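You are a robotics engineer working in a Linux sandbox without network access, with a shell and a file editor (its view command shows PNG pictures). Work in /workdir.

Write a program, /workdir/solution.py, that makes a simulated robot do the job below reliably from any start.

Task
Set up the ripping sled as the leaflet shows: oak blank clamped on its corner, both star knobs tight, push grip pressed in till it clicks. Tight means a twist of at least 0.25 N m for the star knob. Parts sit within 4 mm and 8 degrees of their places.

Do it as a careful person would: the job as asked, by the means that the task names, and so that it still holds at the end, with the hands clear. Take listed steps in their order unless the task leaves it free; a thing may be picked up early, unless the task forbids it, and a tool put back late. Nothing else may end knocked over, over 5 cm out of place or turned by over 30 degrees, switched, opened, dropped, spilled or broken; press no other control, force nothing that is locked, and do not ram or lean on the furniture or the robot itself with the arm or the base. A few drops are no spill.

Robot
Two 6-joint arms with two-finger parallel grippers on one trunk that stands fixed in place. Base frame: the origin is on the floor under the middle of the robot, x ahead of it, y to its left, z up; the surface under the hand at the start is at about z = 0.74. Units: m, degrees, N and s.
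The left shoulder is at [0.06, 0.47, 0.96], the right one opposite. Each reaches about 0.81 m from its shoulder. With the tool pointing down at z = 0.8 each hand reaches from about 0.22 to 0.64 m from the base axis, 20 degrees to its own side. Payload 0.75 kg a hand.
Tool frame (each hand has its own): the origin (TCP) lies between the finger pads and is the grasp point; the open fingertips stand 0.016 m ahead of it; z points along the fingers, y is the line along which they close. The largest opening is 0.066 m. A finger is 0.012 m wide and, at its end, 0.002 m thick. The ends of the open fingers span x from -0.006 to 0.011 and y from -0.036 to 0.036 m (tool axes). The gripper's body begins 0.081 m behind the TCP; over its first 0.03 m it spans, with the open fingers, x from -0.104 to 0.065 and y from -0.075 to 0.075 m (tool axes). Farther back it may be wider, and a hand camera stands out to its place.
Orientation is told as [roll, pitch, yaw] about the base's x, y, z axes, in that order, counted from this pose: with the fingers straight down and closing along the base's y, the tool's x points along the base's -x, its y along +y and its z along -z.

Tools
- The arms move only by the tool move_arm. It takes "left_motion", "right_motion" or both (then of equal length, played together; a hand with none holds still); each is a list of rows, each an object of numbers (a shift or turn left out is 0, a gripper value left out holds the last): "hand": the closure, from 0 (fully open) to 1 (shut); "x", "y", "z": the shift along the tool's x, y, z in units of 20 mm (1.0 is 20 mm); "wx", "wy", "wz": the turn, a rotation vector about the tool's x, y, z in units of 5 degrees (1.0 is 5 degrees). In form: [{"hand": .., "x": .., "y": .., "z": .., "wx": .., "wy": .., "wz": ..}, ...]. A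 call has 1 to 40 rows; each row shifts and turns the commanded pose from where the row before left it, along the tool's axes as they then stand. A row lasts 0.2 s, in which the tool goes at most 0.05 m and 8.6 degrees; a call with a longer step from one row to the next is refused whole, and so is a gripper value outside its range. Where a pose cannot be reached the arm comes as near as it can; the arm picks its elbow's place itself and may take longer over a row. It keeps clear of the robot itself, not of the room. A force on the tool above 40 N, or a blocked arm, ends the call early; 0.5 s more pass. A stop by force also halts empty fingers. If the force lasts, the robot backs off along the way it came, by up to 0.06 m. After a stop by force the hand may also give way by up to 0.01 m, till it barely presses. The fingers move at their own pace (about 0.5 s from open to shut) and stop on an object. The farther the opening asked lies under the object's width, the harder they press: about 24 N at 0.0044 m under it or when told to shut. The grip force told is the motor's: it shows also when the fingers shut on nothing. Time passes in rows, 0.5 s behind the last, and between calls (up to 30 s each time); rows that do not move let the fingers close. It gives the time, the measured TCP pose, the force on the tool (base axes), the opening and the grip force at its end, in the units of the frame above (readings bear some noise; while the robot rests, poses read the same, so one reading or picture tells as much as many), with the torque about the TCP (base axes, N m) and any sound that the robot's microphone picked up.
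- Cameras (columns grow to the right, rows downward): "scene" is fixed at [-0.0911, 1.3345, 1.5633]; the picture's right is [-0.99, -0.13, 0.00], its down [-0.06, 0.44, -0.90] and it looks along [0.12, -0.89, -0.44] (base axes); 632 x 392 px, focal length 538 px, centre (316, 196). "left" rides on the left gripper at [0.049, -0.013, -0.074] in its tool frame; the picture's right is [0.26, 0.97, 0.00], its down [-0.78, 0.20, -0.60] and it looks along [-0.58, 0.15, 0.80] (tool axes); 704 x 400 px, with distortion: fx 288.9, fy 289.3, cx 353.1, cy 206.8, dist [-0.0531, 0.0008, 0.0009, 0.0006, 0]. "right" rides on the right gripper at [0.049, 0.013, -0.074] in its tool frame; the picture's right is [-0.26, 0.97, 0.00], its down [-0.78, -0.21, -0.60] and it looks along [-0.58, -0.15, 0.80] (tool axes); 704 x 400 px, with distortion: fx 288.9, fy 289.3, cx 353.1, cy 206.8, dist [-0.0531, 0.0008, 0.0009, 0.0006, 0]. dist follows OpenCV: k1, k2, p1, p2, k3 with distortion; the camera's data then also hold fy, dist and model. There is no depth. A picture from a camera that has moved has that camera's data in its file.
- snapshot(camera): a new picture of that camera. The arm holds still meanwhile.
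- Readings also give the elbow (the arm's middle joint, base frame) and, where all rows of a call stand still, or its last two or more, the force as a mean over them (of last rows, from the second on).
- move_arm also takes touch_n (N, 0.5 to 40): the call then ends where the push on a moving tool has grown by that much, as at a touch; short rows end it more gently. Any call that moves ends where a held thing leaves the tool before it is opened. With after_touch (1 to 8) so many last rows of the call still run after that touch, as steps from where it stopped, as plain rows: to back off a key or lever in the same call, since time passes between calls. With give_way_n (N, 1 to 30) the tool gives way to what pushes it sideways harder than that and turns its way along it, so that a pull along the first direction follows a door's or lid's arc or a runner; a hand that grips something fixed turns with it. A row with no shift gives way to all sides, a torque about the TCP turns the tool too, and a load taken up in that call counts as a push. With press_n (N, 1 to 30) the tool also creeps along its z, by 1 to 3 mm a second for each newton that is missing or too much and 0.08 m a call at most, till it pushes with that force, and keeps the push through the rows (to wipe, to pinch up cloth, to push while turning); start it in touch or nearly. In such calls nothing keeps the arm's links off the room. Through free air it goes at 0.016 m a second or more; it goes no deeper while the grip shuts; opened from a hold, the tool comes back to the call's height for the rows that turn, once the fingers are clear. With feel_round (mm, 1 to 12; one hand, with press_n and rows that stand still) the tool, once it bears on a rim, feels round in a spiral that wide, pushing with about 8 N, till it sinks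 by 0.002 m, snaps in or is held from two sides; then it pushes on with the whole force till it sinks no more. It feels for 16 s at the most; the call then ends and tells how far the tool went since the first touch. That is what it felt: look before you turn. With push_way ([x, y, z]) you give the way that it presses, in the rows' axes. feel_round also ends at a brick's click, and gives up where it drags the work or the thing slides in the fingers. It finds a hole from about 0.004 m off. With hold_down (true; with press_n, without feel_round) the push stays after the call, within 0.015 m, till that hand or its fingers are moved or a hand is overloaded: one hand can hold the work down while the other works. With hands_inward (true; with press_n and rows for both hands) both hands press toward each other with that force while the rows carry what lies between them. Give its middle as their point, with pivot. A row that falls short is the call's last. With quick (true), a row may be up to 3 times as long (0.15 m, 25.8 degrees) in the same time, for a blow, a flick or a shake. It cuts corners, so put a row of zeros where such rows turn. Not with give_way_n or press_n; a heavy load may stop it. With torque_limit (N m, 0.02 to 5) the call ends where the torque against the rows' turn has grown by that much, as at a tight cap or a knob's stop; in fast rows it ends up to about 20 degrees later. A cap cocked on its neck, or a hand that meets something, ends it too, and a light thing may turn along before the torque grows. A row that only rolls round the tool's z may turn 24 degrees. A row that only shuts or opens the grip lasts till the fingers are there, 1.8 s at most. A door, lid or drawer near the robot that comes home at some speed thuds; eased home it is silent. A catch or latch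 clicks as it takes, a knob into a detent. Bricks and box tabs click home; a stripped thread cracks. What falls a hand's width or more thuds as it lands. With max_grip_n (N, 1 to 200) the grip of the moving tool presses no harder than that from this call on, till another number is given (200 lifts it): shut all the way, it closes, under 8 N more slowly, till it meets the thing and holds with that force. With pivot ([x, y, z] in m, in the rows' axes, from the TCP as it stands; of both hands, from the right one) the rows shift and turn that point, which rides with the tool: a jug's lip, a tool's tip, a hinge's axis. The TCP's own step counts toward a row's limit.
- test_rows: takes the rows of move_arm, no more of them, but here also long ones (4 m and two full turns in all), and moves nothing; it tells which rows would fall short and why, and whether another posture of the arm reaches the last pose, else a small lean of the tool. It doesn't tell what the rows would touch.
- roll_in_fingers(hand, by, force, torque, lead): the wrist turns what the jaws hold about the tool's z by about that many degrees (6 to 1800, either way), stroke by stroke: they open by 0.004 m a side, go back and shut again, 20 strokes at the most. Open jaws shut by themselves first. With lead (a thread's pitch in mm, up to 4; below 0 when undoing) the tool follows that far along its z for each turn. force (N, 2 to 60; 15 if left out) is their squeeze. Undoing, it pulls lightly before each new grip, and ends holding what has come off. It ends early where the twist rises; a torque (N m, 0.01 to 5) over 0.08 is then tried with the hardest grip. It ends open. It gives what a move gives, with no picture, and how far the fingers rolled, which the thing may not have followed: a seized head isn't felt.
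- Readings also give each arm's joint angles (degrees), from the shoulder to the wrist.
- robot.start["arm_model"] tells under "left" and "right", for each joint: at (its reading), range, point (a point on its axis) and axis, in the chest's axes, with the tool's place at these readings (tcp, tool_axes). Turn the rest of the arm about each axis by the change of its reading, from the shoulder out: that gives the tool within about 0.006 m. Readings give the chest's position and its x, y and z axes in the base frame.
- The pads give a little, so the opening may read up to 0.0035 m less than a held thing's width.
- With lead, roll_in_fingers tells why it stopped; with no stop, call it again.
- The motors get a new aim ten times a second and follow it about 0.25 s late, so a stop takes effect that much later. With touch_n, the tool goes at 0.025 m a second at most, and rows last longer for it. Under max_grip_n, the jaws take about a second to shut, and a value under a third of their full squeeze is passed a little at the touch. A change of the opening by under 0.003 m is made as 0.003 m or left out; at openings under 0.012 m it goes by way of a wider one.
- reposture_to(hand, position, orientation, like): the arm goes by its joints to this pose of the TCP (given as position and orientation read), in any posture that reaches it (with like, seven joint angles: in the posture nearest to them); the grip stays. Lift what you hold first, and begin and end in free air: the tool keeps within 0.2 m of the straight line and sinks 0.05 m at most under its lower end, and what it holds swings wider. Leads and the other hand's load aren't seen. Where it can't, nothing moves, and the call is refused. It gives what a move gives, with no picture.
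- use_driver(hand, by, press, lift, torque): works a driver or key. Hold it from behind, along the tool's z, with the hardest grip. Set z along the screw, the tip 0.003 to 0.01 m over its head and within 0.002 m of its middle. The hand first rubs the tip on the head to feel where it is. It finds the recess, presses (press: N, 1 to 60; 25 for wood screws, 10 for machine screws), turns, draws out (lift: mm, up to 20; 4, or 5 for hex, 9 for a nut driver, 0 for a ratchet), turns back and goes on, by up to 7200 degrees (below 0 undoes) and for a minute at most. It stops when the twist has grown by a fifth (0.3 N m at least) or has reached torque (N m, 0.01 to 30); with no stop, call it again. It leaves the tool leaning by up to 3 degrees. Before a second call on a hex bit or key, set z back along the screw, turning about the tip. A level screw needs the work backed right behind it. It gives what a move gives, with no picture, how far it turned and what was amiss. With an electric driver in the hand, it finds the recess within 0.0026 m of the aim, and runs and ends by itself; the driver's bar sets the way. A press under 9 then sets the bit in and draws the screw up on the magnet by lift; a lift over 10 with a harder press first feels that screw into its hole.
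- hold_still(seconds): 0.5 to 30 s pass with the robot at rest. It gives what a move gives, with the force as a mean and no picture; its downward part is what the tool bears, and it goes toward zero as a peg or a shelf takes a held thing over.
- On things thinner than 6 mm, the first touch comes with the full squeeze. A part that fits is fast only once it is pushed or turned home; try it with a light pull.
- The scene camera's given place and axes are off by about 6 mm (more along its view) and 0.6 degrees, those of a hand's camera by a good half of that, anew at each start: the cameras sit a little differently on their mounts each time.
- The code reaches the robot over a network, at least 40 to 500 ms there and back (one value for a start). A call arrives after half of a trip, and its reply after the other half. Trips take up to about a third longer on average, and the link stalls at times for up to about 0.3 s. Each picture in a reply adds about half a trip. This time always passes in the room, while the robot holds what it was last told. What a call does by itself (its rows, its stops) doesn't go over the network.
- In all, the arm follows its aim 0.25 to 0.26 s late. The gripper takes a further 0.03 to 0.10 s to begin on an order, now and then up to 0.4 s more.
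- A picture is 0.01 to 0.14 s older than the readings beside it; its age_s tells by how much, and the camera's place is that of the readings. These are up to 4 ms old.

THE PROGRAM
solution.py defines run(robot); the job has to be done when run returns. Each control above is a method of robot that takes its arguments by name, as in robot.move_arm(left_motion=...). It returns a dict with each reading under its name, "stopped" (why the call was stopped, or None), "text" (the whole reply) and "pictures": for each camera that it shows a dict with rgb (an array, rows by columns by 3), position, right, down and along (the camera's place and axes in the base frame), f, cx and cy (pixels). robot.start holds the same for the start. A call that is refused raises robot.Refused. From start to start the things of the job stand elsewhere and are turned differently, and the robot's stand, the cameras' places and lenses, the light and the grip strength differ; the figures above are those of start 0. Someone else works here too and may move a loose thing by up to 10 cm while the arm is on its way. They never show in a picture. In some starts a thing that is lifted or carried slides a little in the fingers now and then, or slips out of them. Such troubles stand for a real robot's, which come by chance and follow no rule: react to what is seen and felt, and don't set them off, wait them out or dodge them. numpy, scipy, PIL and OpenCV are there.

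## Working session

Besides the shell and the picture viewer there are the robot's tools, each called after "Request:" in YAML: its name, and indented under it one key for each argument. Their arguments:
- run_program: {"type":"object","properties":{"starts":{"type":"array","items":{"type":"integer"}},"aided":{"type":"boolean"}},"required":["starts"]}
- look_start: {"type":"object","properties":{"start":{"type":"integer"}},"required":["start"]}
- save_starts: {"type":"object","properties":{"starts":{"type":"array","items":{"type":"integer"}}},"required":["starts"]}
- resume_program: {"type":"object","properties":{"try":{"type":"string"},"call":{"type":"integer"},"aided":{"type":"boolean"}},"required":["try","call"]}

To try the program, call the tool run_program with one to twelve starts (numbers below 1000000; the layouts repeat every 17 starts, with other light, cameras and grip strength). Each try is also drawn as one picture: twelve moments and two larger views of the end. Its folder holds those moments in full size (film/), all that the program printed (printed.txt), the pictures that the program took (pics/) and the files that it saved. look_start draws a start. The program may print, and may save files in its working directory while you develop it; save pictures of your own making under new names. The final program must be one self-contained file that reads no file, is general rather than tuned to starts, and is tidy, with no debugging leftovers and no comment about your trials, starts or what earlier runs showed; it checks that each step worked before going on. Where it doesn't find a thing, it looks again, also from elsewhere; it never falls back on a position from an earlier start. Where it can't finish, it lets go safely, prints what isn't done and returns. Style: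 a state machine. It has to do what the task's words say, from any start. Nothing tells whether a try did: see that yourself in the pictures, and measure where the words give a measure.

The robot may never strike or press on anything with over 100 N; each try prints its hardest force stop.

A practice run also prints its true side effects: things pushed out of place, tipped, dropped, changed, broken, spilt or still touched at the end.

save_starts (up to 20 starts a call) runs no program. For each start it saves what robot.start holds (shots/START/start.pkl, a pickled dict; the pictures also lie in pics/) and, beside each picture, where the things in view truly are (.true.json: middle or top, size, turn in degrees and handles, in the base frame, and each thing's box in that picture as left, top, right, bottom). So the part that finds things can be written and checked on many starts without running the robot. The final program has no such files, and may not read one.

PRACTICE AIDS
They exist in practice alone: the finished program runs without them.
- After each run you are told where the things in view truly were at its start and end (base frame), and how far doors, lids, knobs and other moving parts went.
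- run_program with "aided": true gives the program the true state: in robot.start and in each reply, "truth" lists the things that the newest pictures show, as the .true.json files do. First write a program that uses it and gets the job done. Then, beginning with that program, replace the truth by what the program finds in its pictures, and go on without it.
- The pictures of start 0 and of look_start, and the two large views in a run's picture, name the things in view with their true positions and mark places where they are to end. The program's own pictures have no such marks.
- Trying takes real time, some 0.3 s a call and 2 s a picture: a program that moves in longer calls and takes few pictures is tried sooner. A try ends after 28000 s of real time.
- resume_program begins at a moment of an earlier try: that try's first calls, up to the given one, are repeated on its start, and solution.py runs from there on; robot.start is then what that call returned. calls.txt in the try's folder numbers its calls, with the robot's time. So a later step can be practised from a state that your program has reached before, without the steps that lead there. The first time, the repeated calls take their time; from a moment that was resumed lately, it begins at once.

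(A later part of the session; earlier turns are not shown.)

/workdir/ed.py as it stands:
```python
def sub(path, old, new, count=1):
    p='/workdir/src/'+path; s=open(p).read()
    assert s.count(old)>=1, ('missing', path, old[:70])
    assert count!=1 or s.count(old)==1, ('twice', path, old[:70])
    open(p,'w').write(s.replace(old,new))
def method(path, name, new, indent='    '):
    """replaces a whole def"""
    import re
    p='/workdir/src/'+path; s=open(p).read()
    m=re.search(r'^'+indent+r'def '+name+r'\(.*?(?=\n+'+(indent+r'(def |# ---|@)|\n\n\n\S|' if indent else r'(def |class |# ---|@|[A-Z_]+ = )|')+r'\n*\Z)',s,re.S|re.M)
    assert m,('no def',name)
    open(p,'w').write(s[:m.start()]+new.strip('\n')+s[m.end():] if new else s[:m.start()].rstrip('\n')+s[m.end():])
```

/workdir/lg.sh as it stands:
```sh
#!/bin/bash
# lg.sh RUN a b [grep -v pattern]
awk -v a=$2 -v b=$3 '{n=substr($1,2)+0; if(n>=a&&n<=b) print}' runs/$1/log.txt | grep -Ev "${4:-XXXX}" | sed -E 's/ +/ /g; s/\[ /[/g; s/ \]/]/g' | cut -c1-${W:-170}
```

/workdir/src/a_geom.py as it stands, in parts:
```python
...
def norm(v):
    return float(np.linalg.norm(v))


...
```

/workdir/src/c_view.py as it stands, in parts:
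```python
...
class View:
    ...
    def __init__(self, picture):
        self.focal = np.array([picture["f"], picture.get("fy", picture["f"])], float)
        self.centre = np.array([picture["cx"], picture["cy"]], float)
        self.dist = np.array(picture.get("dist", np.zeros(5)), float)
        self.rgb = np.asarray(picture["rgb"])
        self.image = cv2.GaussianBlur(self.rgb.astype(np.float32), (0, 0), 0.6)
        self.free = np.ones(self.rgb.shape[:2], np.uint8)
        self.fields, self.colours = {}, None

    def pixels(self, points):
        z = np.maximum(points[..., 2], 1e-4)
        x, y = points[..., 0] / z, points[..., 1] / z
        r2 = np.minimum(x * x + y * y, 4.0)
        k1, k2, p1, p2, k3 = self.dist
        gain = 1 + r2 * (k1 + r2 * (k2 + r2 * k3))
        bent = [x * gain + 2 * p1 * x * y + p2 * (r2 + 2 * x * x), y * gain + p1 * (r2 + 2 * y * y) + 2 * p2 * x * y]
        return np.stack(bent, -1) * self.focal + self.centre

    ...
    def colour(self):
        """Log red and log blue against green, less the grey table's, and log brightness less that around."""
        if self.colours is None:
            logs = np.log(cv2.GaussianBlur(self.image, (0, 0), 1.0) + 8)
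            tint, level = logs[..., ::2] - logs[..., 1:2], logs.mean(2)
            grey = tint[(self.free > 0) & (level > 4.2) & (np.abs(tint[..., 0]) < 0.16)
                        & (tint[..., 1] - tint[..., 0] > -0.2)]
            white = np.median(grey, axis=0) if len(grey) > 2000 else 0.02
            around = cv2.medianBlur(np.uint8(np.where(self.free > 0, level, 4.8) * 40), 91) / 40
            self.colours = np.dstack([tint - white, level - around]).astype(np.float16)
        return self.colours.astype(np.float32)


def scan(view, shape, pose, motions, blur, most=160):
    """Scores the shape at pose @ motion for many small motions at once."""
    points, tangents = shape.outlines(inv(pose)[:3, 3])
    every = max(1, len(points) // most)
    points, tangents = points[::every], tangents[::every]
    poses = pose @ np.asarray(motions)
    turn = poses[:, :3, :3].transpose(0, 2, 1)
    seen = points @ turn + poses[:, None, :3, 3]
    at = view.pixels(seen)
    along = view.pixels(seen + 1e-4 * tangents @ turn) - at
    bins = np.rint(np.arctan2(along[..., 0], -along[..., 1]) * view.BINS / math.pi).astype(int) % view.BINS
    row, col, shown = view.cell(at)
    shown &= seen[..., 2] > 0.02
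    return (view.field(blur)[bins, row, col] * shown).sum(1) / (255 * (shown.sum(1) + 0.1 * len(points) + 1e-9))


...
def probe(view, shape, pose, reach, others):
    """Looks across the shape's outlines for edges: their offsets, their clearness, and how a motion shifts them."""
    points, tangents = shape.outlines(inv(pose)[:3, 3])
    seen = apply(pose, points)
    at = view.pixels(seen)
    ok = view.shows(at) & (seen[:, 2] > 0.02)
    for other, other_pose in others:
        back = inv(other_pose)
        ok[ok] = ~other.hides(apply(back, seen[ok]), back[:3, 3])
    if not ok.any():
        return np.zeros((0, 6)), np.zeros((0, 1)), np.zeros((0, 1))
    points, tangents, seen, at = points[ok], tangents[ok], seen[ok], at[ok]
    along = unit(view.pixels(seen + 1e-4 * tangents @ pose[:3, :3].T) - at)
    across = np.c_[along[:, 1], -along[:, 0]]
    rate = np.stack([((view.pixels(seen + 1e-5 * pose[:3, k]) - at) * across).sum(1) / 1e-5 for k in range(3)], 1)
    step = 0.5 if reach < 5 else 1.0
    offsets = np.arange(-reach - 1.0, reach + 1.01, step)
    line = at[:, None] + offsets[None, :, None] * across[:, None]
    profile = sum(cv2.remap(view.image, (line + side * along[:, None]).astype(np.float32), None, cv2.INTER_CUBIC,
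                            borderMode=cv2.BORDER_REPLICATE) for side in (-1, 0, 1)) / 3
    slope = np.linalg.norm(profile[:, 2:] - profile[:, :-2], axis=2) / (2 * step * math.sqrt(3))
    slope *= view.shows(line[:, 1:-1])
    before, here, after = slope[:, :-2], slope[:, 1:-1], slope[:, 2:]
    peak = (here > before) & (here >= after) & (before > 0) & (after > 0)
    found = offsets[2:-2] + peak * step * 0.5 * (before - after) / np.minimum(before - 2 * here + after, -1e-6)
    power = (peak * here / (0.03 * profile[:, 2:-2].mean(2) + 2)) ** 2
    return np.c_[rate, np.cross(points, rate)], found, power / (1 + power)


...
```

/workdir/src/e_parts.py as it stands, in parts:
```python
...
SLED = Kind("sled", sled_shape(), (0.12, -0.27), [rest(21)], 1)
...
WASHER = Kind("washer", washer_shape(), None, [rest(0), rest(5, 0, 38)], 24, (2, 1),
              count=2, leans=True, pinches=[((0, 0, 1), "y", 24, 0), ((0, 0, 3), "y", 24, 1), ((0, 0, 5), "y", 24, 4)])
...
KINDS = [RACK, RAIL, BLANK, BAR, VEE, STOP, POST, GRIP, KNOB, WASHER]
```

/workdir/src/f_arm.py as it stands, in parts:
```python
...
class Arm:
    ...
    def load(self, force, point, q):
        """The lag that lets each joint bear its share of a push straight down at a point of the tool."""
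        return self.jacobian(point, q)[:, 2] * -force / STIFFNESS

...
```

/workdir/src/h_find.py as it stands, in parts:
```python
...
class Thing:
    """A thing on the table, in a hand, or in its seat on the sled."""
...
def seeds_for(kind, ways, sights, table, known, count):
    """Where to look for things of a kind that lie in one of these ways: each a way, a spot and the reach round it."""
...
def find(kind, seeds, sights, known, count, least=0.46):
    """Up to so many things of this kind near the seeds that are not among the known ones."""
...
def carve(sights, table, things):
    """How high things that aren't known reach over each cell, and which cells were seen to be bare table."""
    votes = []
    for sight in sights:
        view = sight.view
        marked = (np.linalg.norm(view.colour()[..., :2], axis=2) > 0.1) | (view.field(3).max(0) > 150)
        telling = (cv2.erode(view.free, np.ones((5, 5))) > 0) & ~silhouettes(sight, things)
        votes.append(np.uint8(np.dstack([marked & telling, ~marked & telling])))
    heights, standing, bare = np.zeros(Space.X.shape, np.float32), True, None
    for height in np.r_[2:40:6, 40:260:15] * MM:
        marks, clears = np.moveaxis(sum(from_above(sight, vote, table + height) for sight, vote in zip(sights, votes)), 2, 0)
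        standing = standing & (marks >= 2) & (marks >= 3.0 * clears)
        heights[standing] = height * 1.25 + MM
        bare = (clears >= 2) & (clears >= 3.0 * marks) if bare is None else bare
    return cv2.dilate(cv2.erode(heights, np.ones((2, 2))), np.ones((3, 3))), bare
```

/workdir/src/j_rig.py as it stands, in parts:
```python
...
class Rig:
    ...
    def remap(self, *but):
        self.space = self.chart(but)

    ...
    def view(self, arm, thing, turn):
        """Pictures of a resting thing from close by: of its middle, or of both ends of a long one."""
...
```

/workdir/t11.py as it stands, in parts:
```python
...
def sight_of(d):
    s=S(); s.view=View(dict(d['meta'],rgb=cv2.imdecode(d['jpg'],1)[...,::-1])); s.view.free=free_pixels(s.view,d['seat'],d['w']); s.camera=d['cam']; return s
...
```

Request:
run_program:
  starts: [102,103,105,106,107,108,109,110,111,112,113,114]

```text
start 102: the program did not end by itself; ended at 102 s after 60 calls; force stops 0; side effects: none; picture: runs/021_start102/film.png
truly, at the start (base frame, m): vee block middle [0.355, 0.306, 0.755], turned 127.0 degrees; end stop middle [0.27, 0.108, 0.766], turned -84.0 degrees; heel post middle [0.305, -0.371, 0.777], turned 108.0 degrees; clamp bar middle [0.601, 0.106, 0.748], turned 57.0 degrees; washer middle [0.272, -0.31, 0.753], turned -90.0 degrees; vee block middle [0.407, 0.209, 0.755], turned 29.0 degrees; end stop middle [0.309, 0.393, 0.766], turned -140.0 degrees; heel post middle [0.547, -0.241, 0.777], turned -81.0 degrees; clamp bar middle [0.59, 0.21, 0.748], turned -169.0 degrees; washer middle [0.328, -0.31, 0.753], turned -90.0 degrees; short oak blank middle [0.328, -0.056, 0.755], turned -88.0 degrees; star knob middle [0.494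, -0.236, 0.751], turned -93.0 degrees; star knob middle [0.608, -0.155, 0.751], turned 36.0 degrees; push grip middle [0.364, -0.303, 0.755], turned 150.0 degrees; ripping sled middle [0.442, -0.025, 0.79], turned -90.0 degrees; rubber ring middle [0.488, 0.382, 0.744], turned -90.0 degrees
truly, at the end (base frame, m): vee block middle [0.355, 0.306, 0.755], turned 127.0 degrees; end stop middle [0.27, 0.108, 0.766], turned -84.0 degrees; clamp bar middle [0.601, 0.106, 0.748], turned 57.0 degrees; vee block middle [0.407, 0.209, 0.755], turned 29.0 degrees; end stop middle [0.309, 0.393, 0.766], turned -140.0 degrees; heel post middle [0.547, -0.241, 0.777], turned -81.0 degrees; clamp bar middle [0.59, 0.21, 0.748], turned -169.0 degrees; short oak blank middle [0.328, -0.056, 0.755], turned -88.0 degrees; star knob middle [0.494, -0.236, 0.751], turned -93.0 degrees; star knob middle [0.608, -0.155, 0.751], turned 36.0 degrees; push grip middle [0.364, -0.303, 0.755], turned 150.0 degrees; ripping sled middle [0.442, -0.025, 0.79], turned -90.0 degrees; leaflet middle [0.826, -0.087, 0.873], turned -89.0 degrees; rubber ring middle [0.488, 0.45, 0.744], turned -90.0 degrees; rubber ring middle [0.488, 0.382, 0.744], turned -90.0 degrees; rubber ring middle [0.488, 0.518, 0.744], turned -90.0 degrees

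start 103: the simulator could not run this start; take another

start 105: the program ran to its end; ended at 3527 s after 1880 calls; force stops 0; side effects: none; picture: runs/021_start105/film.png
truly, at the start (base frame, m): vee block middle [0.507, 0.344, 0.755], turned 71.0 degrees; end stop middle [0.383, 0.112, 0.766], turned -74.0 degrees; heel post middle [0.474, -0.408, 0.777], turned 2.0 degrees; clamp bar middle [0.531, 0.258, 0.748], turned -52.0 degrees; washer middle [0.382, -0.362, 0.753], turned -85.0 degrees; vee block middle [0.471, 0.131, 0.755], turned -92.0 degrees; end stop middle [0.417, 0.19, 0.766], turned 136.0 degrees; heel post middle [0.356, -0.137, 0.777], turned 100.0 degrees; clamp bar middle [0.656, 0.204, 0.748], turned -57.0 degrees; short oak blank middle [0.416, -0.169, 0.755], turned -84.0 degrees; star knob middle [0.571, -0.287, 0.751], turned -95.0 degrees; star knob middle [0.498, -0.303, 0.751], turned 48.0 degrees; push grip middle [0.713, -0.284, 0.755], turned -21.0 degrees; ripping sled middle [0.542, -0.075, 0.79], turned -90.0 degrees; rubber ring middle [0.588, 0.332, 0.744], turned -90.0 degrees
truly, at the end (base frame, m): vee block middle [0.515, -0.004, 0.768], turned -90.0 degrees; end stop middle [0.514, -0.203, 0.773], turned -90.0 degrees; heel post middle [0.591, -0.005, 0.785], turned -106.0 degrees; clamp bar middle [0.552, -0.145, 0.818], turned -91.0 degrees; washer middle [0.556, -0.145, 0.827], turned 108.0 degrees; vee block middle [0.514, -0.144, 0.768], turned 90.0 degrees; end stop middle [0.516, 0.055, 0.773], turned -91.0 degrees; heel post middle [0.59, -0.145, 0.785], turned 10.0 degrees; clamp bar middle [0.553, -0.004, 0.818], turned -91.0 degrees; washer middle [0.557, -0.004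, 0.827], turned 115.0 degrees; short oak blank middle [0.514, -0.074, 0.79], turned 90.0 degrees; star knob middle [0.556, -0.144, 0.84], turned -118.0 degrees; star knob middle [0.564, -0.151, 0.863], turned -151.0 degrees; push grip middle [0.585, -0.075, 0.787], turned -99.0 degrees; rubber ring middle [0.588, 0.468, 0.744], turned -90.0 degrees; rubber ring middle [0.588, 0.4, 0.744], turned -90.0 degrees
Not done: star knob, star knob (the star knob isn't where it was)
[215] TROUBLE the end stop isn't in its seat
[278] TROUBLE the fingers missed the push grip
[458] TROUBLE the clamp bar isn't where it was
[728]    TWIST -0.05 after 49.73 in all 316.14
[759]    TWIST -0.05 after 49.48 in all 460.25
[801]    TWIST -0.04 after 49.04 in all 729.51
[867]    TWIST 0.00 after 48.61 in all 1232.47
[953] TROUBLE the star knob isn't where it was
[1002] TROUBLE a star knob isn't to be found
[1185] TROUBLE the star knob doesn't go in
[1380] TROUBLE the star knob doesn't go in
[1573] TROUBLE the star knob doesn't go in
[1750] TROUBLE the star knob isn't where it was
[1763] TROUBLE the star knob isn't where it was
[1797] TROUBLE the star knob isn't where it was
[1828] TROUBLE the star knob isn't where it was
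[1877] TROUBLE a star knob isn't to be found
[1879] TROUBLE the star knob isn't where it was
[1880] END cpu 352 t 3527

start 106: the program ran to its end; ended at 1573 s after 923 calls; force stops 0; side effects: none; picture: runs/021_start106/film.png
truly, at the start (base frame, m): vee block middle [0.32, 0.198, 0.755], turned -120.0 degrees; end stop middle [0.707, 0.245, 0.766], turned 21.0 degrees; heel post middle [0.637, -0.006, 0.777], turned 116.0 degrees; clamp bar middle [0.412, 0.313, 0.748], turned 14.0 degrees; washer middle [0.319, -0.261, 0.753], turned -84.0 degrees; vee block middle [0.511, 0.252, 0.755], turned 51.0 degrees; end stop middle [0.327, 0.335, 0.766], turned 13.0 degrees; heel post middle [0.516, -0.174, 0.777], turned 18.0 degrees; clamp bar middle [0.629, 0.363, 0.748], turned -97.0 degrees; washer middle [0.377, -0.258, 0.753], turned -88.0 degrees; short oak blank middle [0.31, 0.004, 0.755], turned 82.0 degrees; star knob middle [0.605, -0.172, 0.751], turned -137.0 degrees; star knob middle [0.625, 0.077, 0.751], turned -82.0 degrees; push grip middle [0.389, -0.188, 0.755], turned -110.0 degrees; rubber ring middle [0.538, 0.432, 0.744], turned -90.0 degrees; ripping sled middle [0.492, 0.025, 0.79], turned -90.0 degrees
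truly, at the end (base frame, m): vee block middle [0.458, -0.05, 0.768], turned 89.0 degrees; end stop middle [0.457, -0.109, 0.773], turned 90.0 degrees; heel post middle [0.535, 0.089, 0.785], turned 161.0 degrees; clamp bar middle [0.495, -0.051, 0.818], turned -90.0 degrees; washer middle [0.5, -0.051, 0.827], turned 136.0 degrees; vee block middle [0.459, 0.09, 0.768], turned 89.0 degrees; end stop middle [0.459, 0.149, 0.773], turned 90.0 degrees; heel post middle [0.533, -0.051, 0.785], turned -117.0 degrees; clamp bar middle [0.497, 0.09, 0.818], turned -90.0 degrees; washer middle [0.501, 0.089, 0.827], turned 168.0 degrees; short oak blank middle [0.458, 0.019, 0.79], turned -91.0 degrees; star knob middle [0.5, -0.051, 0.84], turned -153.0 degrees; star knob middle [0.675, 0.021, 0.751], turned -86.0 degrees; push grip middle [0.528, 0.019, 0.787], turned -174.0 degrees; rubber ring middle [0.538, 0.432, 0.744], turned -90.0 degrees; rubber ring middle [0.538, 0.5, 0.744], turned -90.0 degrees
Not done: star knob (the star knob isn't where it was)
[67] TROUBLE the star knob isn't where it was
[373]    SLID blank 0.87 187 [ 3.1  0.4 -2.6  1.6 -0.5 -0.1] [0.75, 0.87, 0.8, 0.76]
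[524]    NOT IN [1.3 2.6 9.5] [-0.8 -1.   0.1]
[574]    NOT IN [-0.7  3.8 10.6] [-0.3  0.4  0.4]
[828]    TWIST 0.51 after 34.26 in all 2229.54
[831] TROUBLE the star knob isn't where it was
[841] TROUBLE the star knob isn't where it was
[850] TROUBLE the star knob isn't where it was
[859] TROUBLE the star knob isn't where it was
[868] TROUBLE the star knob isn't where it was
[877] TROUBLE the star knob isn't where it was
[886] TROUBLE the star knob isn't where it was
[895] TROUBLE the star knob isn't where it was
[904] TROUBLE the star knob isn't where it was
[913] TROUBLE the star knob isn't where it was
[922] TROUBLE the star knob isn't where it was
[923] END cpu 184 t 1573

start 107: the simulator could not run this start; take another

start 108: the simulator could not run this start; take another

start 109: the simulator could not run this start; take another

start 110: the program ran to its end; ended at 1000 s after 541 calls; force stops 0; side effects: none; picture: runs/021_start110/film.png
truly, at the start (base frame, m): vee block middle [0.434, 0.411, 0.755], turned 19.0 degrees; end stop middle [0.367, 0.327, 0.766], turned 134.0 degrees; heel post middle [0.601, -0.192, 0.777], turned 114.0 degrees; clamp bar middle [0.649, 0.124, 0.748], turned 146.0 degrees; washer middle [0.322, -0.26, 0.753], turned -90.0 degrees; vee block middle [0.311, 0.269, 0.755], turned 109.0 degrees; end stop middle [0.57, 0.364, 0.766], turned 124.0 degrees; heel post middle [0.658, -0.217, 0.777], turned 37.0 degrees; clamp bar middle [0.545, 0.269, 0.748], turned 176.0 degrees; washer middle [0.381, -0.261, 0.753], turned -94.0 degrees; short oak blank middle [0.327, 0.04, 0.755], turned -98.0 degrees; star knob middle [0.376, -0.179, 0.751], turned 146.0 degrees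; star knob middle [0.327, -0.315, 0.751], turned -1.0 degrees; push grip middle [0.496, -0.306, 0.759], turned -80.0 degrees; ripping sled middle [0.492, 0.025, 0.79], turned -90.0 degrees; rubber ring middle [0.538, 0.432, 0.744], turned -90.0 degrees
truly, at the end (base frame, m): vee block middle [0.459, -0.043, 0.768], turned -89.0 degrees; end stop middle [0.457, 0.156, 0.773], turned -89.0 degrees; heel post middle [0.535, -0.043, 0.785], turned 52.0 degrees; clamp bar middle [0.649, 0.124, 0.748], turned 146.0 degrees; vee block middle [0.457, 0.097, 0.768], turned -89.0 degrees; end stop middle [0.459, -0.102, 0.773], turned 89.0 degrees; heel post middle [0.533, 0.098, 0.785], turned -172.0 degrees; clamp bar middle [0.495, 0.098, 0.818], turned -90.0 degrees; washer middle [0.381, -0.261, 0.753], turned -94.0 degrees; short oak blank middle [0.458, 0.027, 0.79], turned 91.0 degrees; star knob middle [0.376, -0.179, 0.751], turned 146.0 degrees; star knob middle [0.327, -0.315, 0.751], turned -1.0 degrees; push grip middle [0.528, 0.027, 0.787], turned -175.0 degrees; rubber ring middle [0.538, 0.432, 0.744], turned -90.0 degrees; rubber ring middle [0.538, 0.5, 0.744], turned -90.0 degrees; rubber ring middle [0.538, 0.568, 0.744], turned -90.0 degrees
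Not done: clamp bar, washer, washer, star knob, star knob (the clamp bar isn't where it was)
[450] TROUBLE the clamp bar isn't where it was
[459] TROUBLE the clamp bar isn't where it was
[468] TROUBLE the clamp bar isn't where it was
[477] TROUBLE the clamp bar isn't where it was
[486] TROUBLE the clamp bar isn't where it was
[495] TROUBLE the clamp bar isn't where it was
[504] TROUBLE the clamp bar isn't where it was
[513] TROUBLE the clamp bar isn't where it was
[522] TROUBLE the clamp bar isn't where it was
[531] TROUBLE the clamp bar isn't where it was
[540] TROUBLE the clamp bar isn't where it was
[541] END cpu 223 t 1000

start 111: the simulator could not run this start; take another

start 112: the program ran to its end; ended at 2530 s after 1280 calls; force stops 0; side effects: none; picture: runs/021_start112/film.png
truly, at the start (base frame, m): vee block middle [0.302, 0.225, 0.755], turned 43.0 degrees; end stop middle [0.596, 0.093, 0.766], turned 131.0 degrees; heel post middle [0.432, -0.171, 0.777], turned -120.0 degrees; clamp bar middle [0.606, 0.21, 0.748], turned -167.0 degrees; washer middle [0.333, -0.259, 0.753], turned -89.0 degrees; vee block middle [0.503, 0.364, 0.755], turned -31.0 degrees; end stop middle [0.307, 0.41, 0.766], turned -154.0 degrees; heel post middle [0.694, -0.087, 0.777], turned 6.0 degrees; clamp bar middle [0.451, 0.259, 0.748], turned 97.0 degrees; washer middle [0.376, -0.254, 0.752], turned -92.0 degrees; short oak blank middle [0.368, 0.1, 0.755], turned 90.0 degrees; star knob middle [0.355, -0.195, 0.751], turned 154.0 degrees; star knob middle [0.507, -0.181, 0.751], turned -24.0 degrees; push grip middle [0.605, -0.197, 0.755], turned -109.0 degrees; ripping sled middle [0.492, 0.025, 0.79], turned -90.0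 degrees; rubber ring middle [0.538, 0.432, 0.744], turned -90.0 degrees
truly, at the end (base frame, m): vee block middle [0.472, 0.097, 0.768], turned 89.0 degrees; end stop middle [0.468, -0.101, 0.773], turned -91.0 degrees; heel post middle [0.544, -0.044, 0.785], turned 91.0 degrees; clamp bar middle [0.507, -0.044, 0.818], turned -89.0 degrees; vee block middle [0.469, -0.042, 0.768], turned 89.0 degrees; end stop middle [0.473, 0.156, 0.773], turned -91.0 degrees; heel post middle [0.547, 0.096, 0.785], turned 97.0 degrees; clamp bar middle [0.51, 0.096, 0.818], turned -91.0 degrees; washer middle [0.514, 0.096, 0.827], turned -129.0 degrees; short oak blank middle [0.47, 0.027, 0.79], turned 89.0 degrees; star knob middle [0.513, 0.097, 0.84], turned 75.0 degrees; star knob middle [0.511, -0.043, 0.84], turned -8.0 degrees; push grip middle [0.54, 0.026, 0.787], turned -156.0 degrees; rubber ring middle [0.538, 0.432, 0.744], turned -90.0 degrees; rubber ring middle [0.538, 0.5, 0.744], turned -90.0 degrees; rubber ring middle [0.538, 0.568, 0.744], turned -90.0 degrees
The sled is set up.
[825]    TWIST 0.36 after 44.53 in all 2230.22
[857]    TWIST -0.01 after 44.68 in all 2300.46
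[894]    TWIST -0.23 after 45.64 in all 2432.46
[941]    TWIST 0.03 after 45.71 in all 2557.05
[981]    TWIST -0.01 after 45.41 in all 2695.03
[1008]    TWIST 0.58 after 4.94 in all 2765.02
[1115]    TWIST -0.07 after 49.48 in all 733.07
[1257]    TWIST 0.49 after 41.79 in all 2253.34
[1276]    TWIST 0.54 after 5.11 in all 2770.14
[1280] END cpu 160 t 2530

start 113: the simulator could not run this start; take another

start 114: the program did not end by itself; ended at 102 s after 60 calls; force stops 0; side effects: none; picture: runs/021_start114/film.png
truly, at the start (base frame, m): vee block middle [0.307, 0.307, 0.755], turned 157.0 degrees; end stop middle [0.347, 0.059, 0.766], turned -4.0 degrees; heel post middle [0.392, -0.247, 0.777], turned 31.0 degrees; clamp bar middle [0.574, 0.101, 0.748], turned 157.0 degrees; washer middle [0.267, -0.214, 0.753], turned -91.0 degrees; vee block middle [0.323, 0.477, 0.755], turned -152.0 degrees; end stop middle [0.376, 0.289, 0.766], turned -164.0 degrees; heel post middle [0.574, -0.028, 0.777], turned 115.0 degrees; clamp bar middle [0.556, 0.372, 0.748], turned -55.0 degrees; washer middle [0.331, -0.208, 0.753], turned -86.0 degrees; short oak blank middle [0.291, 0.107, 0.755], turned -88.0 degrees; star knob middle [0.279, -0.085, 0.751], turned -94.0 degrees; star knob middle [0.311, -0.147, 0.751], turned -70.0 degrees; push grip middle [0.621, -0.215, 0.755], turned -47.0 degrees; ripping sled middle [0.442, 0.075, 0.79], turned -90.0 degrees; rubber ring middle [0.488, 0.482, 0.744], turned -90.0 degrees
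truly, at the end (base frame, m): vee block middle [0.307, 0.307, 0.755], turned 157.0 degrees; end stop middle [0.347, 0.059, 0.766], turned -4.0 degrees; heel post middle [0.392, -0.247, 0.777], turned 31.0 degrees; clamp bar middle [0.574, 0.101, 0.748], turned 157.0 degrees; vee block middle [0.323, 0.477, 0.755], turned -152.0 degrees; heel post middle [0.574, -0.028, 0.777], turned 115.0 degrees; clamp bar middle [0.556, 0.372, 0.748], turned -55.0 degrees; short oak blank middle [0.291, 0.107, 0.755], turned -88.0 degrees; star knob middle [0.279, -0.085, 0.751], turned -94.0 degrees; star knob middle [0.311, -0.147, 0.751], turned -70.0 degrees; push grip middle [0.621, -0.215, 0.755], turned -47.0 degrees; ripping sled middle [0.442, 0.075, 0.79], turned -90.0 degrees; leaflet middle [0.795, 0.049, 0.873], turned -80.0 degrees; rubber ring middle [0.552, 0.482, 0.744], turned -90.0 degrees; rubber ring middle [0.552, 0.55, 0.744], turned -90.0 degrees; walnut socket knob middle [0.615, 0.482, 0.757], turned -79.0 degrees
```

```bash
cd /workdir; free -m; cat /sys/fs/cgroup/memory.max /sys/fs/cgroup/memory.peak /sys/fs/cgroup/memory.events 2>/dev/null; ls runs | grep 021; ls runs/021_start102 runs/021_start103 2>&1 | head -20; cat runs/021_start102/printed.txt | tail -5; df -h /workdir | tail -1; du -sh runs
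```

```text
               total        used        free      shared  buff/cache   available
Mem:            3984         354        3554          13         299        3630
Swap:              0           0           0
021_start102
021_start103
021_start105
021_start106
021_start107
021_start108
021_start109
021_start110
021_start111
021_start112
021_start113
021_start114
runs/021_start102:
calls.txt
film
film.png
pics
printed.txt
solution.py

runs/021_start103:
pics
printed.txt
solution.py
/dev/vda        252G  4.0G   78G   5% /
2.1G	runs
```

```bash
cd /workdir; dmesg 2>/dev/null | grep -i -E "oom|killed" | tail -8 | cut -c1-200; cat runs/021_start103/printed.txt | head; ls runs/021_start103/pics | wc -l; ls runs/021_start102/pics | wc -l; du -sh runs/021_start105/*; cat t2.py | head -30
```

```text
62
62
44K	runs/021_start105/calls.txt
3.0M	runs/021_start105/film
1.4M	runs/021_start105/film.png
37M	runs/021_start105/log.pkl
72K	runs/021_start105/log.txt
105M	runs/021_start105/pics
4.0K	runs/021_start105/printed.txt
128K	runs/021_start105/solution.py
from tfind import *
ims=[]
for n in map(int,sys.argv[1:]):
    sights=sights_of(n); known=[Thing(SLED,D[n]['sled'])]; t0=time.time(); txt=''
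    for kind in KINDS:
        f=find(kind,kind.rests[:2 if kind is WASHER else 1],sights,.74,known,kind.count); known+=f
        tr=[np.array(t['centre']) for t in D[n]['truth'] if NAMES.get(t['name'],t['name'])==kind.name]
        txt+=' '+kind.name[-4:]+''.join(f" {t.merit*100:.0f}"+(f"(E{e*1000:.0f})" if (e:=min([norm(t.middle-c) for c in tr] or [0]))>.003 else '') for t in f)+(' MISS' if len(f)<kind.count else '')+f"/{max(find.rest or [0])*100:.0f}"
    t1=time.time(); H,bare=carve(sights,.74,known); print(n,f'{t1-t0:.0f}s {time.time()-t1:.0f}s',txt)
    im=cv2.applyColorMap(np.uint8(np.clip(np.sqrt(H/.25),0,1)*255),cv2.COLORMAP_JET); im[H==0]=60; im[(H==0)&bare]=200; im[footprints(known,.74)]=(255,255,255); ims.append(im[::-1,::-1][30:350].copy())
    pickle.dump(dict(things=[(t.kind.name,t.pose) for t in known],H=H,bare=bare),open(f'v/world{n}.pkl','wb'))
mont(ims,f'v/a{sys.argv[1]}.png',2,1.2)
```

```bash
cd /workdir; rm -rf runs/00[1-7]_*/pics runs/009_*/pics runs/01[0-9]_*/pics; python - <<'E'
from ed import *
sub('c_view.py','''        self.rgb = np.asarray(picture["rgb"])
        self.image = cv2.GaussianBlur(self.rgb.astype(np.float32), (0, 0), 0.6)
        self.free = np.ones(self.rgb.shape[:2], np.uint8)
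''','''        self.rgb = np.asarray(picture["rgb"], np.uint8)
        self.free = np.ones(self.rgb.shape[:2], np.uint8)
''')
sub('c_view.py','''    def pixels(self, points):''','''    @functools.lru_cache(8)
    def image(self):
        return cv2.GaussianBlur(self.rgb.astype(np.float32), (0, 0), 0.6)

    def pixels(self, points):''')
method('c_view.py','field','''
    def edges(self):
        """How clear an edge each pixel lies on, and the direction of its normal."""
        smooth = cv2.GaussianBlur(self.image(), (0, 0), 0.8)
        level = 0.03 * smooth.mean(2) + 2
        gx, gy = cv2.Sobel(smooth, -1, 1, 0, scale=1 / 8), cv2.Sobel(smooth, -1, 0, 1, scale=1 / 8)
        xx, xy, yy = (gx * gx).mean(2), (gx * gy).mean(2), (gy * gy).mean(2)
        power = (xx + yy) / level ** 2
        return power / (power + 1) * cv2.erode(self.free, np.ones((3, 3), np.uint8)), 0.5 * np.arctan2(2 * xy, xx - yy)

    def field(self, blur):
        """For each direction of the normal, how near every other pixel lies to a clear edge."""
        if blur not in self.fields:
            clear, angle = self.edges()
            disc = cv2.getStructuringElement(cv2.MORPH_ELLIPSE, (2 * (blur // 2) + 1,) * 2)
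            layers = (np.float32(clear * np.cos(angle - k * math.pi / self.BINS) ** 12) for k in range(self.BINS))
            self.fields[blur] = np.uint8([255 * cv2.GaussianBlur(cv2.dilate(layer, disc), (0, 0), blur / 3)[::2, ::2]
                                          for layer in layers])
        return self.fields[blur]
''')
sub('c_view.py','cv2.GaussianBlur(self.image, (0, 0), 1.0)','cv2.GaussianBlur(self.image(), (0, 0), 1.0)')
sub('c_view.py','cv2.remap(view.image, (line','cv2.remap(view.image(), (line')
sub('c_view.py','view.field(blur)[bins, row, col]','view.field(blur)[bins, row // 2, col // 2]')
sub('h_find.py','''        marked = (np.linalg.norm(view.colour()[..., :2], axis=2) > 0.1) | (view.field(3).max(0) > 150)
''','''        edged = cv2.GaussianBlur(cv2.dilate(view.edges()[0], cv2.getStructuringElement(cv2.MORPH_CROSS, (3, 3))), (0, 0), 1)
        marked = (np.linalg.norm(view.colour()[..., :2], axis=2) > 0.1) | (edged > 0.63)
''')
E
cat > t13.py <<'E'
"""survey offline: t13.py RUN -> memory, found things"""
from t11 import *
import resource
rss=lambda:resource.getrusage(resource.RUSAGE_SELF).ru_maxrss//1024
log=pickle.load(open('runs/'+sys.argv[1]+'/log.pkl','rb')); pics=[d for d in log['pics'] if d['n']<=60]; P=[d for d in log['pics'] if d['n']>60][0]['things'][0][1]; del log
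print(rss()); t0=time.process_time()
sights=[sight_of(d) for d in pics]; known=[Thing(SLED,P)]; table=P[2,3]-.021
for kind in KINDS:
    for ways in (kind.rests[:2 if kind is WASHER else 1], kind.rests[1:]):
        n=kind.count-sum(t.kind is kind for t in known)
        if n: known+=find(kind,seeds_for(kind,ways,sights,table,known,n),sights,known,n)
print(rss(),time.process_time()-t0,len(known)); H,b=carve(sights,table,known); print(rss(),time.process_time()-t0,(H>0).sum(),b.sum())
E
./py t13.py 021_start110; grep found runs/021_start110/log.txt | head -18 | wc -l; sed -i 's#/workdir/src#/workdir/old_src6#' dev.py; sed -i 's/^A.join.*//' t11.py; PYTHONPATH= ./py t13.py 021_start110;  sed -i 's#/workdir/old_src6#/workdir/src#' dev.py
```

```text
104
277 33.587492462 8
277 38.622486316 26111 86124
18Traceback (most recent call last):
  File "/workdir/t13.py", line 2, in <module>
    from t11 import *
  File "/workdir/t11.py", line 1, in <module>
    from dev import *
  File "/workdir/dev.py", line 3, in <module>
    from d_hand import *
  File "/workdir/old_src6/d_hand.py", line 1, in <module>
    from c_view import *
  File "/workdir/old_src6/c_view.py", line 1, in <module>
    from b_shape import *
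  File "/workdir/old_src6/b_shape.py", line 1, in <module>
    from a_geom import *
  File "/workdir/old_src6/a_geom.py", line 5, in <module>
    import cv2
ModuleNotFoundError: No module named 'cv2'
```

```bash
cd /workdir; ./lg.sh 021_start112 770 1010 "SCREW|settled|grip|TIGHTEN|knob 0" | sed -E 's/ False//; s/orbit //' | cut -c1-110 | awk 'NR<=62 || NR>112'
```

```text
[776] 65.43 [1.2 -1. -0.3] [0.3 1. -0.2 0.2 0.5 -0.5] twist -0.15
[777] 55.03 [0.8 -1.1 -0.3] [0.5 0.9 0.1 0.1 0. 0.3] twist -0.20
[777] turned 1864.85
[785] 65.37 [1. -1.3 -0.1] [0.3 1.1 -0.3 -0. 0.6 -0.2] twist -0.14
[786] 54.83 [0.5 -1.3 -0.4] [0.5 1.4 -1. 0.4 0.9 -0.] twist -0.09
[786] turned 1985.04
[794] 65.24 [1.3 -0.9 -0.1] [0.3 1. -0.2 -0. 0.5 -0.1] twist -0.18
[795] 54.88 [0.4 -1.2 0.1] [0.5 1.4 -0.7 0.2 0.7 0.2] twist -0.11
[795] turned 2105.16
[803] 65.05 [1.2 -0.9 -0.2] [0.3 1.1 -0.3 -0. 0.8 0.2] twist 0.10
[804] 15.49 [-0.5 -0.3 -0.3] [0. 1.3 0.4 0. 0.1 0.] twist -0.16 stopped in row 5 (right hand): the torque grew
[804] turned 2185.69
[812] 2.66 [-0.1 -0.1 -0.3] [-0. 0.6 0.9 -0.8 0.2 1.] twist 0.38
[813] 3.16 [0. -0.1 -0.2] [0. 0.6 1. -0.6 0.2 0.9] twist 0.27
[814] 3.19 [0.1 -0.4 -0.3] [0. 0.5 1.2 -0.4 0.1 0.6] twist 0.26
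[815] 3.34 [0.1 -0.2 -0.7] [0. 0.6 1.1 -0.7 0.4 0.6] twist 0.20
[816] 3.21 [-0. -0.6 -0.3] [0.1 0.5 1.3 -0.3 0. 0.3] twist 0.11
[817] 3.16 [0.1 -0.8 -0.1] [0.2 0.5 1.2 -0.9 -0.1 0.7] twist 0.06
[818] 3.83 [-0.3 -0.9 -0.5] [0.3 0.5 1.1 -1. -0.1 0.3] twist -0.11
[819] 3.07 [-0.1 -0.1 -0.5] [0.2 0.6 0.9 -0.8 0.3 0.9] twist 0.04
[820] 3.23 [-0.3 -0.9 0.1] [0.3 0.6 1. -1. 0.2 1.2] twist 0.13
[821] 3.18 [-0.3 0. -0.1] [0.3 0.5 1.1 -0.6 0.2 0.9] twist 0.25
[822] 3.32 [-0.2 0. -0.1] [0.2 0.5 1.1 -0.2 0.2 0.6] twist 0.19
[823] 3.06 [-0.1 0.2 -0.3] [0.2 0.5 1.1 -0.6 0.3 1.1] twist 0.40
[824] 3.01 [-0.2 0.1 -0.1] [0.2 0.5 1.1 -0.5 0.3 1.3] twist 0.36
[825] 3.11 [-0.1 0.1 -0.3] [0.2 0.5 0.9 -0.4 0.7 1.3] twist 0.42
[825] TWIST 0.36 after 44.53 in all 2230.22
[833] 25.56 [-2.6 2.1 -0.2] [0. 1.3 0.4 0. 0.1 0.] twist -0.24 stopped in row 7 (right hand): the torque grew 
[833] turned 2255.78
[844] 2.72 [-0.1 0.1 -0.7] [-0.1 0.7 0.7 -0.8 0.4 1.1] twist 0.32
[845] 3.54 [0.1 -0.6 -0.5] [0.2 0.6 0.8 -0.8 0.2 0.8] twist 0.24
[846] 3.37 [-0.1 -0.8 -0.4] [0.2 0.5 1.1 -0.7 -0.1 0.7] twist 0.14
[847] 3.16 [-0. -0.5 -0.2] [0. 0.6 0.9 -0.5 0.2 0.8] twist 0.41
[848] 2.90 [0.1 0. -0.2] [0. 0.5 1.2 -0.4 0.2 1.] twist 0.35
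[849] 2.74 [-0. -0.1 -0.2] [0. 0.5 1.2 -0.4 0.3 1.2] twist 0.51
[850] 2.72 [0.1 -0.1 -0.4] [0.2 0.4 1.4 -0.7 0.1 1.4] twist 0.48
[851] 3.21 [-0.2 -0.3 -0.3] [0. 0.5 1.3 -0.2 0.4 0.7] twist 0.39
[852] 2.98 [-0.1 -0.4 -0.] [0.1 0.4 1.6 -0.2 -0.1 0.7] twist 0.30
[853] 3.14 [-0.4 -0.9 -0.3] [0.2 0.5 1.3 -0.6 0.1 1.1] twist 0.22
[854] 3.57 [-0.4 -0.7 -0.2] [0.2 0.7 0.9 -0.8 0.6 0.9] twist 0.12
[855] 3.64 [-0.8 -1.1 -0.2] [0.3 0.6 1.1 -0.7 0.1 0.5] twist -0.07
[856] 3.41 [-1. -0.6 -0.1] [0.3 0.7 0.6 -0.9 0.5 0.9] twist -0.01
[857] 3.58 [-0.6 -0.8 0.] [0.3 0.6 1.1 -0.6 0.1 0.4] twist 0.06
[857] TWIST -0.01 after 44.68 in all 2300.46
[863] roamed 0.56 -> 0.65 359 [-0. -6.9 -0.1 0. -0.1 -0.9]
[863] sled 0.65 359 [-0. -6.9 -0.1 0. -0.1 -0.9]
[872] 64.39 [-0.1 -0.7 -1.4] [0.2 1. -0.3 0. 0.6 0.9] twist 0.35
[873] 21.97 [0.2 -0.1 -0.8] [0. 1.3 0.4 0. 0.1 0.] twist -0.13 stopped in row 7 (right hand): the torque grew 
[873] turned 2386.83
[881] 2.72 [0. 0.1 -0.4] [0. 0.4 1.7 -0.5 -0.3 0.7] twist 0.44
[882] 3.65 [0.1 -0.6 -0.4] [0.2 0.6 0.9 -0.9 0.3 1.] twist 0.30
[883] 3.22 [-0.3 -0.8 -0.5] [0.1 0.4 1.2 -0.5 -0.2 0.5] twist 0.19
[884] 3.10 [0.1 -0.3 -0.4] [0.1 0.5 1.2 -0.7 0. 0.7] twist 0.10
[885] 3.48 [0.3 -0.3 -0.5] [0.1 0.5 1.1 -0.7 0.3 0.5] twist 0.11
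[886] 3.21 [-0.1 -0.2 -0.3] [0.1 0.5 1.2 -0.7 0.2 0.6] twist 0.18
[887] 3.18 [-0.3 -0.4 -0.1] [0. 0.7 0.9 -0.3 0.6 0.6] twist 0.28
[888] 2.51 [-0. 0.4 -0.3] [0.1 0.4 1.4 -0.4 0.1 1.3] twist 0.53
[889] 3.19 [0.3 -0.1 -0.3] [0.1 0.3 1.5 -0.3 0.2 0.8] twist 0.39
[890] 2.89 [-0.9 0.1 -0.4] [0. 0.4 1.3 -0.2 0.4 1.1] twist 0.48
[891] 3.37 [-0.2 -0.4 -0.4] [0.2 0.5 0.9 -0.7 0.9 1.1] twist 0.30
[892] 3.39 [-0.1 -0.6 -0.4] [0.2 0.4 1.2 -0.5 0.2 0.7] twist 0.17
[893] 3.99 [-0.1 -0.5 -0.6] [0.3 0.5 0.9 -0.5 0.7 0.4] twist -0.16
```

```bash
cd /workdir; ls; wc -l src/*.py; ls -d runs/* 2>/dev/null | tail -20
```

```text
armfit.py
base.py
build.py
cal13.py
col.py
dev.py
ed.py
fingerfit.py
fitlib.py
jl.py
lay.py
lg.sh
lint.py
mont.py
old_h_plan.py
old_src4
old_src5
old_src6
partfit.py
pics
py
runs
shots
show.py
sledfit.py
sledm.py
solution.py
src
start0
t1.py
t10.py
t11.py
t12.py
t13.py
t2.py
t3.py
t4.py
t5.py
t6.py
t7.py
t8.py
t9.py
tfind.py
v
vis.py
x1.py
x2.py
x3.py
x4.py
x6.py
xlib.py
   109 src/a_geom.py
   131 src/b_shape.py
   174 src/c_view.py
    55 src/d_hand.py
   177 src/e_parts.py
   367 src/f_arm.py
   109 src/g_space.py
   220 src/h_find.py
   290 src/i_plan.py
   376 src/j_rig.py
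   275 src/k_hands.py
   258 src/l_job.py
    40 src/z_dev.py
  2581 total
runs/017_start7
runs/018_start7
runs/019_start2
runs/019_start7
runs/019_start9
runs/020_start2
runs/020_start7
runs/020_start9
runs/021_start102
runs/021_start103
runs/021_start105
runs/021_start106
runs/021_start107
runs/021_start108
runs/021_start109
runs/021_start110
runs/021_start111
runs/021_start112
runs/021_start113
runs/021_start114
```

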